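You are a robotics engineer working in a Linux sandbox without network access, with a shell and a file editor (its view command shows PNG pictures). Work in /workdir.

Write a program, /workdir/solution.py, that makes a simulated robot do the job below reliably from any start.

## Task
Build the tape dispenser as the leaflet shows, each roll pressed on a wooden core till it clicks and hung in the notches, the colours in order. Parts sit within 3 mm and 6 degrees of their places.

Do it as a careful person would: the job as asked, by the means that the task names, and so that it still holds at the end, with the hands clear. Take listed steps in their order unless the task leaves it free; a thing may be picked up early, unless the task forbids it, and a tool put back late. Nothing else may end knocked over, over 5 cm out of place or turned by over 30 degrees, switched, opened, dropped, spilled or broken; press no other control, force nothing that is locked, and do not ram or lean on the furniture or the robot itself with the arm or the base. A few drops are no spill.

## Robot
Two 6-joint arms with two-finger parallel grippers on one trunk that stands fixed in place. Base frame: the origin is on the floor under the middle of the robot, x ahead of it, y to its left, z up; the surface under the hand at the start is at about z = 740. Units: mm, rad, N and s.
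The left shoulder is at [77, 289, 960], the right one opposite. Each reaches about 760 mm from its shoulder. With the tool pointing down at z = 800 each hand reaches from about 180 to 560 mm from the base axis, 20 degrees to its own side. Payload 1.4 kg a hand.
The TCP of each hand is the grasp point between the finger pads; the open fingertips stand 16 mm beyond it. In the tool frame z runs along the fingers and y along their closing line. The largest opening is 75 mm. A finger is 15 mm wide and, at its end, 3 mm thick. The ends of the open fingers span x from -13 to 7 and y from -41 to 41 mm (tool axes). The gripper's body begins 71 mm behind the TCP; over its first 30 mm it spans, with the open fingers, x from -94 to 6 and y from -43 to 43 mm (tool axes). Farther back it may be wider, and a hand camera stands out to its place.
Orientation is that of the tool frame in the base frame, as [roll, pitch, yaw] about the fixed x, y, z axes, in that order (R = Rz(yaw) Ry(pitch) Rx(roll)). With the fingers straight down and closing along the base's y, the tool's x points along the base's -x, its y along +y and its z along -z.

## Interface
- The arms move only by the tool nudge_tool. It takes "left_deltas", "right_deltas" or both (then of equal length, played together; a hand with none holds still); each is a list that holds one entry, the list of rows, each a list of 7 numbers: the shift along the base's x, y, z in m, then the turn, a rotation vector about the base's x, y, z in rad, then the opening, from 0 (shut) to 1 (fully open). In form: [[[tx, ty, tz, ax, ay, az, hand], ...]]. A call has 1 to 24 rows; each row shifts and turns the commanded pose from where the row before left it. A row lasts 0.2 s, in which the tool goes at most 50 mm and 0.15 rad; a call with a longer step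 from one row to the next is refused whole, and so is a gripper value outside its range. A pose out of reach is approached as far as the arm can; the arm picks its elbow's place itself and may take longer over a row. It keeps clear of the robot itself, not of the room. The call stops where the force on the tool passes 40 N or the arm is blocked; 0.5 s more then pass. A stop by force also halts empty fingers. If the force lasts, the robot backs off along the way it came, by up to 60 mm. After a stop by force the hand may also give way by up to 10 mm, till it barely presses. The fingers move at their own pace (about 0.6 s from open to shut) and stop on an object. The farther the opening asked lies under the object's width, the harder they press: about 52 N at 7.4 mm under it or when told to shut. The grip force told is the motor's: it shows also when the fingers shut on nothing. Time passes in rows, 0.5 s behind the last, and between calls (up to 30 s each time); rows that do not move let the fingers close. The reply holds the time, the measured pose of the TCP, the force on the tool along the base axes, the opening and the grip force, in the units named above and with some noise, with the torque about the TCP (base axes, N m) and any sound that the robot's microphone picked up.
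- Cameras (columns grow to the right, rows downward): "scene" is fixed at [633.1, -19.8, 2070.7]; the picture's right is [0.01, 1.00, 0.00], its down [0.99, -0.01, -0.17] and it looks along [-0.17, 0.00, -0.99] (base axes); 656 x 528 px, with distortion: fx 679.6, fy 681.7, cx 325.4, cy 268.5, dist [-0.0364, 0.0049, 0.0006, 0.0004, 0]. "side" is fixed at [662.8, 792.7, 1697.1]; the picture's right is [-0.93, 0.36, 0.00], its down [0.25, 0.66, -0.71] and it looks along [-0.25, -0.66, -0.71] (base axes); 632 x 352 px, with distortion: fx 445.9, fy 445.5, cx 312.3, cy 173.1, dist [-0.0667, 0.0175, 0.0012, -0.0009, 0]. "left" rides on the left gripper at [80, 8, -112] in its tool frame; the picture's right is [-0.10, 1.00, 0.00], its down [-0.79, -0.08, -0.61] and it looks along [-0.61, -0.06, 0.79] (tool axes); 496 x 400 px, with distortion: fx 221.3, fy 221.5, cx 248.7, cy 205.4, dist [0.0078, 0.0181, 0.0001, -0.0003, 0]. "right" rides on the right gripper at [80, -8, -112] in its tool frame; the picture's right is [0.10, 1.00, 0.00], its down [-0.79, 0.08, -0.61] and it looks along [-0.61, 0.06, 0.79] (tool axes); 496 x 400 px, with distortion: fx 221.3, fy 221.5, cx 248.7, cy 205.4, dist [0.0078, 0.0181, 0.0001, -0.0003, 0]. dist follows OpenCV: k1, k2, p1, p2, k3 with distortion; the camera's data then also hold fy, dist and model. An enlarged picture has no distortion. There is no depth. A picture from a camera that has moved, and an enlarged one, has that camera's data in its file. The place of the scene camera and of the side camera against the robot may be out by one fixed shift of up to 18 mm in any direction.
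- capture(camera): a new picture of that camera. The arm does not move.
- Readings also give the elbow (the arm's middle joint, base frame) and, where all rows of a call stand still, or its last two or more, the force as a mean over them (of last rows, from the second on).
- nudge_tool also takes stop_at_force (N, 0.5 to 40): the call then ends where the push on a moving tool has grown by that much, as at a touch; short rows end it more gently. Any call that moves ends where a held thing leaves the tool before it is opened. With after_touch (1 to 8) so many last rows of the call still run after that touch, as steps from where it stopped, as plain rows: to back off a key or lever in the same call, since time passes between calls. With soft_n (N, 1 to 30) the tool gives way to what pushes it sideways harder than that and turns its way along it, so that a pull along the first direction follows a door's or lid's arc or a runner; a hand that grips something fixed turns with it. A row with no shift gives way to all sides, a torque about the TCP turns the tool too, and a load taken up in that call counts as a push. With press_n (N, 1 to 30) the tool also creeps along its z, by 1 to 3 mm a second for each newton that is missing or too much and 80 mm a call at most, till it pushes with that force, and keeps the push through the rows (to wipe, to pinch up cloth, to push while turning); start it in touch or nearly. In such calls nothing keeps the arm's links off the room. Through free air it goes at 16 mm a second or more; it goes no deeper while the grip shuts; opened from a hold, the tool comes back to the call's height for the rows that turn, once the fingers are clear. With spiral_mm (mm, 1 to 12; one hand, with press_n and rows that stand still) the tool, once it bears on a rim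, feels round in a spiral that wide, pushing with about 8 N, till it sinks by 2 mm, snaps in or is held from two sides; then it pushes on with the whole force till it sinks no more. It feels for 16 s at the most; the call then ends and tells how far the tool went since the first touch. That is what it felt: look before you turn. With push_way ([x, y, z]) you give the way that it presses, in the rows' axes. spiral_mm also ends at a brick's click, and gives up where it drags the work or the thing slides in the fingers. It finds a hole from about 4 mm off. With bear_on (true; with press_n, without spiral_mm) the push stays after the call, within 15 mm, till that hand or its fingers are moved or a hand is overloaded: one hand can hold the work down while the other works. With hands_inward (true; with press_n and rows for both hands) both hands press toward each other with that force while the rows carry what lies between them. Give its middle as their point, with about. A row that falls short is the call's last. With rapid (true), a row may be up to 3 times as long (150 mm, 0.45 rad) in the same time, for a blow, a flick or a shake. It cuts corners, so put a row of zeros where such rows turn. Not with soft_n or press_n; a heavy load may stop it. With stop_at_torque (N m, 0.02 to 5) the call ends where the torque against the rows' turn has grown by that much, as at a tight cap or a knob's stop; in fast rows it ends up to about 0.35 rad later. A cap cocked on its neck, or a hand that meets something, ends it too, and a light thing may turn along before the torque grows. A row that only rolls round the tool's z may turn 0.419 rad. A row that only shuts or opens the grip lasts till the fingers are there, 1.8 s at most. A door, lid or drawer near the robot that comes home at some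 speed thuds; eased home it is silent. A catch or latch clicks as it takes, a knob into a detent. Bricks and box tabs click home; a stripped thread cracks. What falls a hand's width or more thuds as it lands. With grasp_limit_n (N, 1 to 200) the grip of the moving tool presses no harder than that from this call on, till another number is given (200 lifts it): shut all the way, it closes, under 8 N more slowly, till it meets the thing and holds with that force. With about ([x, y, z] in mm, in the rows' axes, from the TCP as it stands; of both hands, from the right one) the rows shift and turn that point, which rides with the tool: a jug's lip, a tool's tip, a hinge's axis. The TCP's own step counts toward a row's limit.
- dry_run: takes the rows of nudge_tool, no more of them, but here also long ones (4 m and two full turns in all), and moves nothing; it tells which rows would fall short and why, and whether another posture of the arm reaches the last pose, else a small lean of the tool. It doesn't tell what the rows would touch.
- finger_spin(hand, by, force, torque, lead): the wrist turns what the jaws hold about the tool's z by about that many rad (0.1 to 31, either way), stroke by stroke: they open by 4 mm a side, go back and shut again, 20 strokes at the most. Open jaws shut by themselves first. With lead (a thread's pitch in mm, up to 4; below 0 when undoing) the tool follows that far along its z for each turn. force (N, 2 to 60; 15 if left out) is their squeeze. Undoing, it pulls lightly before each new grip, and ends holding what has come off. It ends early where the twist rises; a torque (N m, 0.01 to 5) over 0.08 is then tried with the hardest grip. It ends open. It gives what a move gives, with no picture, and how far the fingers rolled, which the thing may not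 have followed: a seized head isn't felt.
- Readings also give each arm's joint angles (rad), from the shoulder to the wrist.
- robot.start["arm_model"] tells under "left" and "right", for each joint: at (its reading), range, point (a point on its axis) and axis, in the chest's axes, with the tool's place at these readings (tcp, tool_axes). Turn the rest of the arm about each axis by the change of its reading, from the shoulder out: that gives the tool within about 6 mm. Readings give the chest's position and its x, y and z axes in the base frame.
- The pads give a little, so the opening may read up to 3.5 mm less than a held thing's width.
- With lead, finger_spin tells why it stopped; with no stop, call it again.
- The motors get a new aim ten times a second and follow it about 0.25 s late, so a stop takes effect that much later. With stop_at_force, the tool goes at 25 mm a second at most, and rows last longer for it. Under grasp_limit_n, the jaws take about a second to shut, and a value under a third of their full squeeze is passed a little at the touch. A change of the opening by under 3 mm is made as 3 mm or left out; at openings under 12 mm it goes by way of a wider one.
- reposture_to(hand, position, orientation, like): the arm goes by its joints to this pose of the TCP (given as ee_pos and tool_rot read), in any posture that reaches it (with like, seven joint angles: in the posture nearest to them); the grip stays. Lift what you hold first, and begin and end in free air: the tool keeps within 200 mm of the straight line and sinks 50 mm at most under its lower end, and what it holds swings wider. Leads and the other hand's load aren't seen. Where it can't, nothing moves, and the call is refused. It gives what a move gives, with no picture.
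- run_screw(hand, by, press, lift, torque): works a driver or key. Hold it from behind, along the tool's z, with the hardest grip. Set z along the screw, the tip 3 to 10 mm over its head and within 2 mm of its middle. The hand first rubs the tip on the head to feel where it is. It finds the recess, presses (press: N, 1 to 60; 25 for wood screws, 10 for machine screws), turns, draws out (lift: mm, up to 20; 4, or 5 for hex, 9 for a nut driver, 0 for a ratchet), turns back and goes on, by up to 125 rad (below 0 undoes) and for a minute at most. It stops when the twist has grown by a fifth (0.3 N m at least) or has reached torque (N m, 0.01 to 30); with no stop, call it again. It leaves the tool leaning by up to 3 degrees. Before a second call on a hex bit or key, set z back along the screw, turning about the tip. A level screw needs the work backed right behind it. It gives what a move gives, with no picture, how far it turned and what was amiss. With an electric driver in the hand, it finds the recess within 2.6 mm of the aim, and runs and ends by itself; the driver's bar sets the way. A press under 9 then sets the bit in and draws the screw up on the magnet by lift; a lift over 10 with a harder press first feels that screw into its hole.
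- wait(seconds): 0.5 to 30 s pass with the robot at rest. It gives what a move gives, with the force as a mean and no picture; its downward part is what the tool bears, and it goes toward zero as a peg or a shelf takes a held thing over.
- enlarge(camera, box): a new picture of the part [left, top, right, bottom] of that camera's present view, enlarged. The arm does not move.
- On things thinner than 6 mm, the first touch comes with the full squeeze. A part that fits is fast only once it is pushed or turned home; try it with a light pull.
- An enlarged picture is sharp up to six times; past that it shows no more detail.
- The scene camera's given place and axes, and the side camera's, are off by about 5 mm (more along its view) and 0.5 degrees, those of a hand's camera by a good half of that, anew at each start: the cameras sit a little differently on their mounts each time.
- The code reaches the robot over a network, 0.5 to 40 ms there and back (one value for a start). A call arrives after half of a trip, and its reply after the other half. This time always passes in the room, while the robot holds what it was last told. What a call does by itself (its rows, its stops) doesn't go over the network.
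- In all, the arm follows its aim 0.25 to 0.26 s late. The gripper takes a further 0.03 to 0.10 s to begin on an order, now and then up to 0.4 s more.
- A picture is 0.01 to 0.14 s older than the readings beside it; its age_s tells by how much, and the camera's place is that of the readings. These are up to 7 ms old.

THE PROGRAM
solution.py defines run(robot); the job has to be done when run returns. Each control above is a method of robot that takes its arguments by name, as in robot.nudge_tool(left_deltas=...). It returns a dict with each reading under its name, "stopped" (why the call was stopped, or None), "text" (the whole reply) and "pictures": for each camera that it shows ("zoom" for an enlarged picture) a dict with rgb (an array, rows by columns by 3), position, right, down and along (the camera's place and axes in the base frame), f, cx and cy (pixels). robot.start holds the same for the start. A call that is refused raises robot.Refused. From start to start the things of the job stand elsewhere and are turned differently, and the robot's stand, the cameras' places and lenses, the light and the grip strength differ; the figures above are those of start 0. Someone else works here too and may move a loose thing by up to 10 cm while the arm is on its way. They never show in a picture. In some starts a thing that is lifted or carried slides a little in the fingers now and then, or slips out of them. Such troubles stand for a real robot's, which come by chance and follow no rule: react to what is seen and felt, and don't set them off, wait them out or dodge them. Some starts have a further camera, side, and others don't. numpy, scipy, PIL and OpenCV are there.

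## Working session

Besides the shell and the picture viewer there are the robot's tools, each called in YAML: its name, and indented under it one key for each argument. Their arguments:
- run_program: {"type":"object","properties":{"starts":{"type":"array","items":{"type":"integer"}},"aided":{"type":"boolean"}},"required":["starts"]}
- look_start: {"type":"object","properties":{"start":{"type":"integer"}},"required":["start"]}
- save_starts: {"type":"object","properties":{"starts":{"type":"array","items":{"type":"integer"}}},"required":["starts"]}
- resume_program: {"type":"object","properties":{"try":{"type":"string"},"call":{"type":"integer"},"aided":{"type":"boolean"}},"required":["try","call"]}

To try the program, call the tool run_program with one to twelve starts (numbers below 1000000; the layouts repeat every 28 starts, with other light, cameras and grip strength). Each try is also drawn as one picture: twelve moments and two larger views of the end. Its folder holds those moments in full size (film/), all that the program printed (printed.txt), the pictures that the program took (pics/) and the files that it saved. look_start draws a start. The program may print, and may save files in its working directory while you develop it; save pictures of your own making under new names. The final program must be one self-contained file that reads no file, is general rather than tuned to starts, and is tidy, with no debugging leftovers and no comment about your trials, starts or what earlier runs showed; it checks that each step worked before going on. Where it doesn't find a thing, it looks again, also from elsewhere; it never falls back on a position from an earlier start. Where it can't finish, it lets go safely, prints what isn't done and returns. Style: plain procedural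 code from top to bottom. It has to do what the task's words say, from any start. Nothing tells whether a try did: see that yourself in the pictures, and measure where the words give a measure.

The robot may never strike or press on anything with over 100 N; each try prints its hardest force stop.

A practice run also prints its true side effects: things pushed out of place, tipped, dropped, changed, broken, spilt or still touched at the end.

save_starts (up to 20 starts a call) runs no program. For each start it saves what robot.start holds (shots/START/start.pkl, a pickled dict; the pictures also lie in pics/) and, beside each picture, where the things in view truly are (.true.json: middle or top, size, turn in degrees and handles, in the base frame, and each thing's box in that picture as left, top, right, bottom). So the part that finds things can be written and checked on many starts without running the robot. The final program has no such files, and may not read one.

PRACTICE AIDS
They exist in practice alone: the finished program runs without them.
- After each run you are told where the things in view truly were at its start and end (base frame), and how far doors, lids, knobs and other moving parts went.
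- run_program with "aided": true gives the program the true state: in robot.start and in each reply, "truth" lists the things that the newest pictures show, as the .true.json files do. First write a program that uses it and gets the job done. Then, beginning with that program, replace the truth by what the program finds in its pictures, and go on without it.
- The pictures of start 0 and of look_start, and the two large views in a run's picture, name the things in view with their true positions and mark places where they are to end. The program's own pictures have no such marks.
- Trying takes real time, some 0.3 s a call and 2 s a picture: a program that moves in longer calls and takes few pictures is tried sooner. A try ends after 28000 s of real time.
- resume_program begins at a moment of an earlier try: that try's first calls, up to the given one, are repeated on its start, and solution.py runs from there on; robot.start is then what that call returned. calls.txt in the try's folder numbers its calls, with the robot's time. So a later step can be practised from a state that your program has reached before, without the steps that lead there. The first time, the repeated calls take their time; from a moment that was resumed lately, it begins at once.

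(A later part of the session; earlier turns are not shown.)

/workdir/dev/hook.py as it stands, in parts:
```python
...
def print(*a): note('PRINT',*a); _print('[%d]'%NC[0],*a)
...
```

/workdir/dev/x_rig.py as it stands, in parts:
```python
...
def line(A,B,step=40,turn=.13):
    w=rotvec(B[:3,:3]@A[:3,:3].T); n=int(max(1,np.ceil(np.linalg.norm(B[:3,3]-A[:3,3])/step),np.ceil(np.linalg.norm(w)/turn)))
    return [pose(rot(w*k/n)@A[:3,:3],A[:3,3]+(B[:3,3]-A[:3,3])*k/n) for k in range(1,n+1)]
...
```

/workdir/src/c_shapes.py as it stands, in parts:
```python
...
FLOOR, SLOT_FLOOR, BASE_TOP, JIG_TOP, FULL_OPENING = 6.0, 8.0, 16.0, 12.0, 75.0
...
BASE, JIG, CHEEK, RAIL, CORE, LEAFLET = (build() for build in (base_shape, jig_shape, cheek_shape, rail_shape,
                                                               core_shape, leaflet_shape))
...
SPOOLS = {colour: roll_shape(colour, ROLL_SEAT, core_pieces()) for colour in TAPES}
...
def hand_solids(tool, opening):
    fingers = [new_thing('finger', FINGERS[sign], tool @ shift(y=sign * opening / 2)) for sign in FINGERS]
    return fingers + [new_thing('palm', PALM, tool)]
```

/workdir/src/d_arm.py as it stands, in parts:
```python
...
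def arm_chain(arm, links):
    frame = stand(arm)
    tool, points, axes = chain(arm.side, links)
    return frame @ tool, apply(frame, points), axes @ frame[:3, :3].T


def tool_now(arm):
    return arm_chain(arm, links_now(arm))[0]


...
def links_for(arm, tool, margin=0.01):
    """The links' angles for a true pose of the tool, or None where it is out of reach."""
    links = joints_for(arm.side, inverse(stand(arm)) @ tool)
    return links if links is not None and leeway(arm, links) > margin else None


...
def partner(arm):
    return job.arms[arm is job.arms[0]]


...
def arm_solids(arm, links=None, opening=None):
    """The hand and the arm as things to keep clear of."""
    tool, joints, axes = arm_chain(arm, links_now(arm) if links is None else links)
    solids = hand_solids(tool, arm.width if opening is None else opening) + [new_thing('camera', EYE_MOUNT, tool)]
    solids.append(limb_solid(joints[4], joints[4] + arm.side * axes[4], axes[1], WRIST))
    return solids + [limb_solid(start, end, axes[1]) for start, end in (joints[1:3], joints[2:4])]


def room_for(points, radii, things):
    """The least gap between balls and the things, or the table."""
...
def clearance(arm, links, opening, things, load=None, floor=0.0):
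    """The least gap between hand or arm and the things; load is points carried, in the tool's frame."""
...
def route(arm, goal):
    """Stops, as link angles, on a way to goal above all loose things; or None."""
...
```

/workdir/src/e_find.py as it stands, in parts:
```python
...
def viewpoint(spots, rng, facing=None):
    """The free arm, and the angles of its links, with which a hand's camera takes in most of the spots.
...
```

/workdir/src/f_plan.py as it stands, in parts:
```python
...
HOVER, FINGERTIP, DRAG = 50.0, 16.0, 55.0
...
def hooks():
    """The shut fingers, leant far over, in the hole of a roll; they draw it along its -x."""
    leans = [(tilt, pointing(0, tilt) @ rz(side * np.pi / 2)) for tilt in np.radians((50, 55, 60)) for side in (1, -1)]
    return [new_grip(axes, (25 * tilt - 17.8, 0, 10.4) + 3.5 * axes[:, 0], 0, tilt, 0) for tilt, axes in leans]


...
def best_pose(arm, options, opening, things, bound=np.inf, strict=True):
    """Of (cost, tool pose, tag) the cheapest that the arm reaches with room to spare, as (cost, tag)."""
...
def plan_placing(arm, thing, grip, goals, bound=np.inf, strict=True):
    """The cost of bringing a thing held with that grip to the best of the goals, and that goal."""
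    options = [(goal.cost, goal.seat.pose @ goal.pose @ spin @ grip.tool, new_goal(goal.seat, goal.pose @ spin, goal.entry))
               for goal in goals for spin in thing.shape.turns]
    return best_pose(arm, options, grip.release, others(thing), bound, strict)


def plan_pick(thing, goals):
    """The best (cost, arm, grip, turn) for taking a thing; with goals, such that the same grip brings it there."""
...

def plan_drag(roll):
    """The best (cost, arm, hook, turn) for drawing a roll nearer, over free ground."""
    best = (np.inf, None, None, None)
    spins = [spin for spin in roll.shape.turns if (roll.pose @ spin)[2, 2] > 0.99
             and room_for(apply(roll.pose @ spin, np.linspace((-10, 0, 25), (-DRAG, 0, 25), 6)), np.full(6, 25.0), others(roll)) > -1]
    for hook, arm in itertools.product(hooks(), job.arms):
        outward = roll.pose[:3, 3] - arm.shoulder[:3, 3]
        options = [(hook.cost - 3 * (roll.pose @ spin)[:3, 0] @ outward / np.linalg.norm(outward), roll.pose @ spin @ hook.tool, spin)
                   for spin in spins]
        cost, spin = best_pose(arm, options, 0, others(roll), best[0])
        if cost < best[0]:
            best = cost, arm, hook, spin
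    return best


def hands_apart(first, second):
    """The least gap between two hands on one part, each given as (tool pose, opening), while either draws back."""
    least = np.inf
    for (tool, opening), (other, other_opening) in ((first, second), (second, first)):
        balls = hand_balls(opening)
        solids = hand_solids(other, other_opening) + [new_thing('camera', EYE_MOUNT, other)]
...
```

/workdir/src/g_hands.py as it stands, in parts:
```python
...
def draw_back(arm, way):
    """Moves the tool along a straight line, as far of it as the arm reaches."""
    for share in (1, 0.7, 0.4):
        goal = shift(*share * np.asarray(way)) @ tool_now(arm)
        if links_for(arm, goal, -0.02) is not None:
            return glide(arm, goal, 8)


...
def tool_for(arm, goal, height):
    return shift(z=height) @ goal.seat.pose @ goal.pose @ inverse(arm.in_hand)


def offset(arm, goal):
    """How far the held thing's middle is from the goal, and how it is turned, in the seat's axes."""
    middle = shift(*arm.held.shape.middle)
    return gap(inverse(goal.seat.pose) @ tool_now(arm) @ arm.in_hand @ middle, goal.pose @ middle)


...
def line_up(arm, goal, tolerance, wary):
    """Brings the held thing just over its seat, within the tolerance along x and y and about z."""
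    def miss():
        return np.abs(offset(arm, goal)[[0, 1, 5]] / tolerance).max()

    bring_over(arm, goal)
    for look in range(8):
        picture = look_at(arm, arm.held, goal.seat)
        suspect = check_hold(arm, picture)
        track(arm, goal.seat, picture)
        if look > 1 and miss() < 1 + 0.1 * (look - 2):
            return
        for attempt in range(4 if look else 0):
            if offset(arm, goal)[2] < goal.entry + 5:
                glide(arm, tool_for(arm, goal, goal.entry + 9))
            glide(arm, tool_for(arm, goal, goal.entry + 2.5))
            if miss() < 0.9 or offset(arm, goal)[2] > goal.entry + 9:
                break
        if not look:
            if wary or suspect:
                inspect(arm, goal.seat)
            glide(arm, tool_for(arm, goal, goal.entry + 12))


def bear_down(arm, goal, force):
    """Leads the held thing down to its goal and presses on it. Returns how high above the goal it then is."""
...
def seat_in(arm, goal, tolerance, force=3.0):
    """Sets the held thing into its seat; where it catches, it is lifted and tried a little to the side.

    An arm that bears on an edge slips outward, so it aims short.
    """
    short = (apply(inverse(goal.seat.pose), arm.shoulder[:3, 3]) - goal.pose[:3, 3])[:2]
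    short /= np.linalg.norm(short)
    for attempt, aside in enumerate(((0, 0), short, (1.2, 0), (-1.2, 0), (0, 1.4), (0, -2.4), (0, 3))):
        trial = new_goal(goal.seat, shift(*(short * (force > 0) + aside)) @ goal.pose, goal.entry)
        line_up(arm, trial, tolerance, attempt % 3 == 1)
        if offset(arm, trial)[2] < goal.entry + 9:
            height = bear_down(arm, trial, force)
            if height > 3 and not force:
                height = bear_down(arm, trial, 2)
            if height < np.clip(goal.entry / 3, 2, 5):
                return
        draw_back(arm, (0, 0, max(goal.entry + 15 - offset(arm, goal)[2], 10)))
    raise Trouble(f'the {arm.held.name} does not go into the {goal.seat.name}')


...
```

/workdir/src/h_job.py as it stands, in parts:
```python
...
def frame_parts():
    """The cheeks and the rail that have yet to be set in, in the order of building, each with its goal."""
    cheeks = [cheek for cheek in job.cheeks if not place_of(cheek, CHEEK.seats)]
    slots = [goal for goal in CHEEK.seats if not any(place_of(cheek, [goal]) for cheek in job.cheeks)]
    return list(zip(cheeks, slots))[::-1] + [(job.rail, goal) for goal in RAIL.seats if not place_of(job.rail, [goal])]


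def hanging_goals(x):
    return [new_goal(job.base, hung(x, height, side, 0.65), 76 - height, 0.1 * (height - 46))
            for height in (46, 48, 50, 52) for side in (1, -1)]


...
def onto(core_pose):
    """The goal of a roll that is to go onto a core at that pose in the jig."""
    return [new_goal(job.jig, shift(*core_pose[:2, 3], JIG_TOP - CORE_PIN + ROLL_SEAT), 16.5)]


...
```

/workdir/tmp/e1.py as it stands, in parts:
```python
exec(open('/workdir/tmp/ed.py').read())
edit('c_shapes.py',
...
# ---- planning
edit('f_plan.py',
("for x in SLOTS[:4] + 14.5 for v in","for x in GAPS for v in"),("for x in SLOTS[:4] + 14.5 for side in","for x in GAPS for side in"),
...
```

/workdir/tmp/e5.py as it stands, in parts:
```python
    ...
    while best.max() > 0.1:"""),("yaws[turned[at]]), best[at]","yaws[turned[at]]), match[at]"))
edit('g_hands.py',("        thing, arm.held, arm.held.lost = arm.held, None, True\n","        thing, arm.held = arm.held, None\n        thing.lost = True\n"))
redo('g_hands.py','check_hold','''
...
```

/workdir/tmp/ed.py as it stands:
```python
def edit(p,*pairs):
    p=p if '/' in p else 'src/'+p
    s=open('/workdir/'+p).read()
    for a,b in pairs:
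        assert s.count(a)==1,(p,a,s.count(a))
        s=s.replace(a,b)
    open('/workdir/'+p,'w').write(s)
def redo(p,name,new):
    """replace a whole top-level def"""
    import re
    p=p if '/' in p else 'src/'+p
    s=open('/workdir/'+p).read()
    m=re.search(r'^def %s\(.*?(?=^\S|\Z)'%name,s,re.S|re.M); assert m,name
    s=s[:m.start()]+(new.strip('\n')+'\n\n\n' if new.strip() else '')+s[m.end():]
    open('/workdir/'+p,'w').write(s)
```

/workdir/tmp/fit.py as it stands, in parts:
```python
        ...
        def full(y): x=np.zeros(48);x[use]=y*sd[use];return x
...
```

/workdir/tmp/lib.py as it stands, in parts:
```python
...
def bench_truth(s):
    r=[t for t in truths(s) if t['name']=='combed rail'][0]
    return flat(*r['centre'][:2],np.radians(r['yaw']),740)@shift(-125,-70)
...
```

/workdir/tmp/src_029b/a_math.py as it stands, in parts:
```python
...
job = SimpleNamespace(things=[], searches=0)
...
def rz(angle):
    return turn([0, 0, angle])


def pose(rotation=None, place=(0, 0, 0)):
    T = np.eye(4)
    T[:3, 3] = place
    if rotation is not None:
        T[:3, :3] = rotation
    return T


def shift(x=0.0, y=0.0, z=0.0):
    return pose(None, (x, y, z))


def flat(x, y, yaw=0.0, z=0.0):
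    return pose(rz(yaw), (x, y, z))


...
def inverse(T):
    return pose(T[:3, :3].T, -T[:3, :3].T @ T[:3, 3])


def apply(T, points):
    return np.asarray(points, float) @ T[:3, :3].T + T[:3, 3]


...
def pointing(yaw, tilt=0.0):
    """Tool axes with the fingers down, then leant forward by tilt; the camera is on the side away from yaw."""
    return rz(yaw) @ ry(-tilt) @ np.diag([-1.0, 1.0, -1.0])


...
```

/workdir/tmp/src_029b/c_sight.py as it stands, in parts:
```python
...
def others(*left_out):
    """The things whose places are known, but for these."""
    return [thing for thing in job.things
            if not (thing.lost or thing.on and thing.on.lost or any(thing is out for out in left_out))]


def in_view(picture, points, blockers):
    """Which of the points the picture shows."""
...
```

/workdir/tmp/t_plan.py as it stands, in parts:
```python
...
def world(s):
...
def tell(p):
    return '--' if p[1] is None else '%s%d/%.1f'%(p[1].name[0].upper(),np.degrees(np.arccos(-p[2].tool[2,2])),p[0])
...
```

```bash
cd /workdir; python - <<'E'
exec(open('/workdir/tmp/ed.py').read())
edit('g_hands.py',("""            if miss() < 0.9 or offset(arm, goal)[2] > goal.entry + 9:
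                break
""","""            if offset(arm, goal)[2] > goal.entry + 9:
                return
            if miss() < 0.9:
                break
"""),
("""        if offset(arm, trial)[2] < goal.entry + 9:
            height = bear_down(arm, trial, force)
            if height > 3 and not force:
                height = bear_down(arm, trial, 2)
            if height < np.clip(goal.entry / 3, 2, 5):
                return
        draw_back(arm, (0, 0, max(goal.entry + 15 - offset(arm, goal)[2], 10)))
""","""        height = offset(arm, goal)[2]
        if height < goal.entry + 9:
            height = bear_down(arm, trial, force)
            if height > 3 and not force:
                height = bear_down(arm, trial, 2)
            if height < np.clip(goal.entry / 3, 2, 5):
                return
        draw_back(arm, (0, 0, max(goal.entry + 15 - height, 10)))
        if height > goal.entry + 9 and attempt:
            break
"""))
E
cat > tmp/t_x.py <<'E'
exec(open('/workdir/tmp/t_plan.py').read().split("if __name__")[0])
world(12); r=job.rolls[0]; t0=time.time(); p=plan_drag(r); print(p[0],p[1].name,np.degrees(np.arccos(-p[2].tool[2,2])),(r.pose@p[3])[:3,0],time.time()-t0)
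for d in (35,45,55):
    k=r.pose; r.pose=k@p[3]@shift(-d); print(d,r.pose[:2,3],tell(plan_pick(r,[])),tell(plan_pick(r,onto(CORE.stores[3].pose)))); r.pose=k
world(26); I=inverse(bench_truth(26)); c=job.cores[0]
for t in job.cores[1:]+job.rolls: t.lost=True
for x,y in ((190,-176),(177,-176),(165,-176),(150,-176),(165,0),(177,-300)):
    c.pose=flat(*apply(I,(x,y,740))[:2]); print(x,y,tell(plan_pick(c,[])),tell(plan_pick(c,CORE.stores)))
for s in (0,6,9,27,12):
    world(s); job.base.pose=flat(313,140); o=[]
    def test(thing,arm,grip,goal):
        arm.held,arm.grip,arm.in_hand=thing,grip,inverse(grip.tool)
        goal=plan_placing(arm,thing,grip,[goal] if not isinstance(goal,list) else goal)[1]
        if goal is None: arm.held=None; o.append('-'); return
        l=links_for(arm,tool_for(arm,goal,50),-.1); arm.motors=l; arm.width=grip.width; tool=tool_now(arm); thing.pose=tool@arm.in_hand
        t0=time.time(); spots=apply(thing.pose,thing.shape.skin); lk,links=viewpoint(spots,np.random.default_rng(0),tool[:3,1]); t1=time.time()-t0
        if lk:
            cam=arm_chain(lk,links)[0]@lk.eye; w=spots.mean(0)-cam[:3,3]
            o.append('%s %d/%d%s %.0fs'%(thing.name[:2],np.degrees(np.arccos(abs(w@tool[:3,1])/np.linalg.norm(w))),np.linalg.norm(w),'' if route(lk,links) else ' NOROUTE',t1))
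        else: o.append('none')
        arm.motors=arm.rest.copy(); arm.held=None; thing.pose=goal.seat.pose@goal.pose
    for part,goal in frame_parts():
        p=plan_pick(part,[goal])
        if p[1]: test(part,p[1],p[2],goal)
    c=job.cores[0]; p=plan_pick(c,CORE.stores)
    if p[1]: test(c,p[1],p[2],CORE.stores)
    r=job.rolls[1]; r.shape=SPOOLS['red']
    for a in job.arms: test(r,a,r.shape.grips[-1],hanging_goals(-43.5))
    print(s,o)
E
python tmp/t_x.py
```

```text
-1.6644628291490589 right 54.99999999999999 [0. 1. 0.] 0.0320124626159668
35 [644. 352.] R50/1.2 R50/1.2
45 [644. 342.] -- --
55 [644. 332.] -- --
190 -176 R19/0.1 R19/0.1
177 -176 R19/0.1 R19/0.1
165 -176 R29/0.6 R29/0.7
150 -176 -- --
165 0 L40/0.3 R40/0.3
177 -300 -- --
0 ['ch 49/323 3s', 'ch 48/324 4s', 'ch 48/324 4s', 'ch 47/324 3s', 'ch 39/306 2s', 'ra 61/350 4s', 'co 34/322 1s', 'ye 26/310 3s', 'ye 65/282 2s']
6 ['ch 15/307 1s', 'none', 'ch 38/340 3s', 'ch 36/338 3s', 'ch 35/337 2s', 'ra 36/327 3s', 'none', 'none', 'ye 22/316 1s']
9 ['ch 16/294 2s', 'ch 16/295 1s', 'ch 16/295 1s', 'ch 16/295 1s', 'ch 39/306 1s', 'none', 'co 36/321 2s', 'ye 25/310 1s', '-']
27 ['ch 46/339 3s', 'ch 62/320 2s', 'none', 'none', 'ch 23/291 1s', 'none', 'none', 'ye 30/303 1s', '-']
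12 ['none', 'none', 'ch 37/337 1s', 'ch 36/336 1s', 'ch 35/335 1s', 'ra 37/326 2s', 'co 33/322 0s', 'none', 'ye 27/317 2s']
```

```bash
cd /workdir; python - <<'E'
exec(open('/workdir/tmp/ed.py').read())
redo('e_find.py','viewpoint','''
def looking_poses(arm, spots, rng, level_too):
    """Random poses of the tool from which its camera looks down toward the spots, or also across at them."""
    for spot in spots[rng.integers(len(spots), size=2000 if level_too else 150)]:
        way = np.arctan2(*(spot - arm.shoulder[:3, 3])[1::-1])
        if level_too:
            axes = pointing(way + rng.uniform(-1.8, 1.8), rng.uniform(-0.3, 0.8)) @ rz(rng.uniform(-0.8, 0.8))
            yield pose(axes, spot) @ shift(*(arm.eye[:3, 2] + rng.uniform(-0.5, 0.5, 3)) * -rng.uniform(70, 280))
        else:
            yield pose(pointing(way + rng.uniform(-1, 1), rng.uniform(-0.5, 0.5)),
                       spot + rz(way) @ rng.uniform((-170, -60, 90), (40, 60, 170)))


def viewpoint(spots, rng, facing=None):
    """The free arm, and the angles of its links, with which a hand's camera takes in most of the spots.

    With facing, a view counts the more, the nearer it is and the better it runs along that line.
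    """
    best = (0, None, None)
    for arm in [arm for arm in job.arms if not arm.held]:
        things = others() + arm_solids(partner(arm)) * bool(partner(arm).held)
        for tool in looking_poses(arm, spots, rng, facing is not None):
            links = links_for(arm, tool, 0.08)
            if links is not None:
                arm.lens.pose, arm.lens.hand = tool @ arm.eye, hand_solids(tool, FULL_OPENING)
                ways = spots - arm.lens.pose[:3, 3]
                ranges = np.linalg.norm(ways, axis=1)
                worth = ranges < 340 if facing is None else np.abs(ways @ facing) / ranges ** 2
                if worth.sum() > best[0]:
                    worth = worth[in_view(arm.lens, spots, things)].sum()
                    if worth > best[0] and clearance(arm, links, FULL_OPENING, things) > 35:
                        best = worth, arm, links
    return best[1:]
''')
E
cat >> tmp/t_x.py <<'E'
world(12); r=job.rolls[0]
print([(t.name,t.pose[:2,3].round().tolist()) for t in job.things if np.linalg.norm(t.pose[:2,3]-r.pose[:2,3])<170])
c=r.pose[:3,3].copy()
for dy in range(25,75,5):
    o=[]
    for dx in range(-30,31,10):
        r.pose=flat(c[0]+dx,c[1]-dy); o.append(tell(plan_pick(r,[])))
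    print(dy,o)
E
python tmp/t_x.py | tail -16
```

```text
0 ['ch 31/311 3s', 'ch 29/322 3s', 'ch 26/298 3s', 'ch 27/291 3s', 'ch 27/291 3s', 'ra 51/343 3s', 'co 19/285 2s', 'ye 17/289 3s', 'ye 36/259 2s']
6 ['ch 18/266 1s', 'ch 17/318 2s', 'ch 20/285 2s', 'ch 13/315 2s', 'ch 12/313 2s', 'ra 31/323 2s', 'co 14/337 1s', 'ye 11/310 2s', 'ye 12/267 2s']
9 ['ch 14/286 2s', 'ch 20/305 2s', 'ch 25/297 2s', 'ch 20/305 1s', 'ch 34/263 1s', 'ra 49/403 1s', 'co 17/269 2s', 'ye 16/250 1s', '-']
27 ['ch 15/299 2s', 'ch 14/299 2s', 'ch 21/299 2s', 'ch 20/300 2s', 'ch 20/300 1s', 'ra 67/507 2s', 'co 40/370 4s', 'ye 17/297 2s', '-']
12 ['ch 19/284 2s', 'ch 21/284 2s', 'ch 22/284 2s', 'ch 12/312 1s', 'ch 11/311 1s', 'ra 39/287 2s', 'co 20/251 1s', 'ye 4/354 1s', 'ye 7/279 1s']
[('next bench', [655.0, 265.0]), ('core', [591.0, 321.0]), ('red tape roll', [644.0, 387.0])]
25 ['R50/1.4', 'R50/1.2', '--', 'R50/1.5', 'R50/1.3', '--', '--']
30 ['R50/1.3', '--', '--', 'R50/1.3', 'R50/1.1', '--', 'R50/1.5']
35 ['R45/1.2', '--', '--', 'R50/1.2', 'R45/1.2', 'R45/1.3', 'R50/1.3']
40 ['R45/1.3', 'R45/1.5', '--', 'R45/1.3', 'R45/1.1', 'R45/1.1', 'R45/1.1']
45 ['R45/1.1', '--', '--', '--', 'R45/0.9', 'R45/1.0', 'R45/1.0']
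50 ['R45/1.2', '--', '--', 'R45/1.5', 'R45/0.9', 'R45/0.9', 'R45/0.9']
55 ['R45/1.2', '--', '--', '--', 'R45/0.8', 'R45/0.8', 'R45/0.8']
60 ['--', '--', '--', '--', 'R45/0.8', 'R45/0.8', 'R45/0.8']
65 ['--', '--', '--', '--', 'R45/0.8', 'R45/0.8', 'R45/0.8']
70 ['--', '--', '--', '--', 'R40/0.7', 'R40/0.7', 'R40/0.7']
```

```bash
cd /workdir; python - <<'E'
exec(open('/workdir/tmp/ed.py').read())
redo('f_plan.py','plan_drag','''
def plan_drag(roll):
    """The best (cost, arm, hook, turn) for drawing a roll over free ground to where it can be taken."""
    best, lying, ways = (np.inf, None, None, None), roll.pose, []
    for spin in roll.shape.turns:
        track_points = apply(lying @ spin, np.linspace((-10, 0, 25), (-DRAG, 0, 25), 6))
        if (lying @ spin)[2, 2] > 0.99 and room_for(track_points, np.full(6, 25.0), others(roll)) > -1:
            cost = 0.0
            for aside in (-4, 4):
                roll.pose = lying @ spin @ shift(-DRAG, aside)
                cost += min(plan_pick(roll, [])[0], 5)
            ways.append((cost, spin))
    roll.pose = lying
    for hook, arm in itertools.product(hooks(), job.arms):
        options = [(cost + hook.cost, lying @ spin @ hook.tool, spin) for cost, spin in ways]
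        cost, spin = best_pose(arm, options, 0, others(roll), best[0])
        if cost < best[0]:
            best = cost, arm, hook, spin
    return best
''')
edit('f_plan.py',("track_points = apply","ground = apply"),("room_for(track_points,","room_for(ground,"))
E
cat > tmp/t_x.py <<'E'
exec(open('/workdir/tmp/t_plan.py').read().split("if __name__")[0])
world(12); r=job.rolls[0]; t0=time.time(); p=plan_drag(r); print(p[0],p[1].name,np.degrees(np.arccos(-p[2].tool[2,2])),(r.pose@p[3])[:3,0],time.time()-t0)
for d in (35,45,55):
    k=r.pose; r.pose=k@p[3]@shift(-d); print(d,r.pose[:2,3],tell(plan_pick(r,[])),tell(plan_pick(r,onto(CORE.stores[3].pose)))); r.pose=k
E
python tmp/t_x.py; ./mk.sh dev/hook.py
```

```text
4.276684628878971 right 54.99999999999999 [-0.17  0.98  0.  ] 4.676840305328369
35 [650.08 352.53] R50/1.0 R50/1.1
45 [651.81 342.68] R45/1.0 R45/1.0
55 [653.55 332.84] R45/0.8 R45/0.9
```

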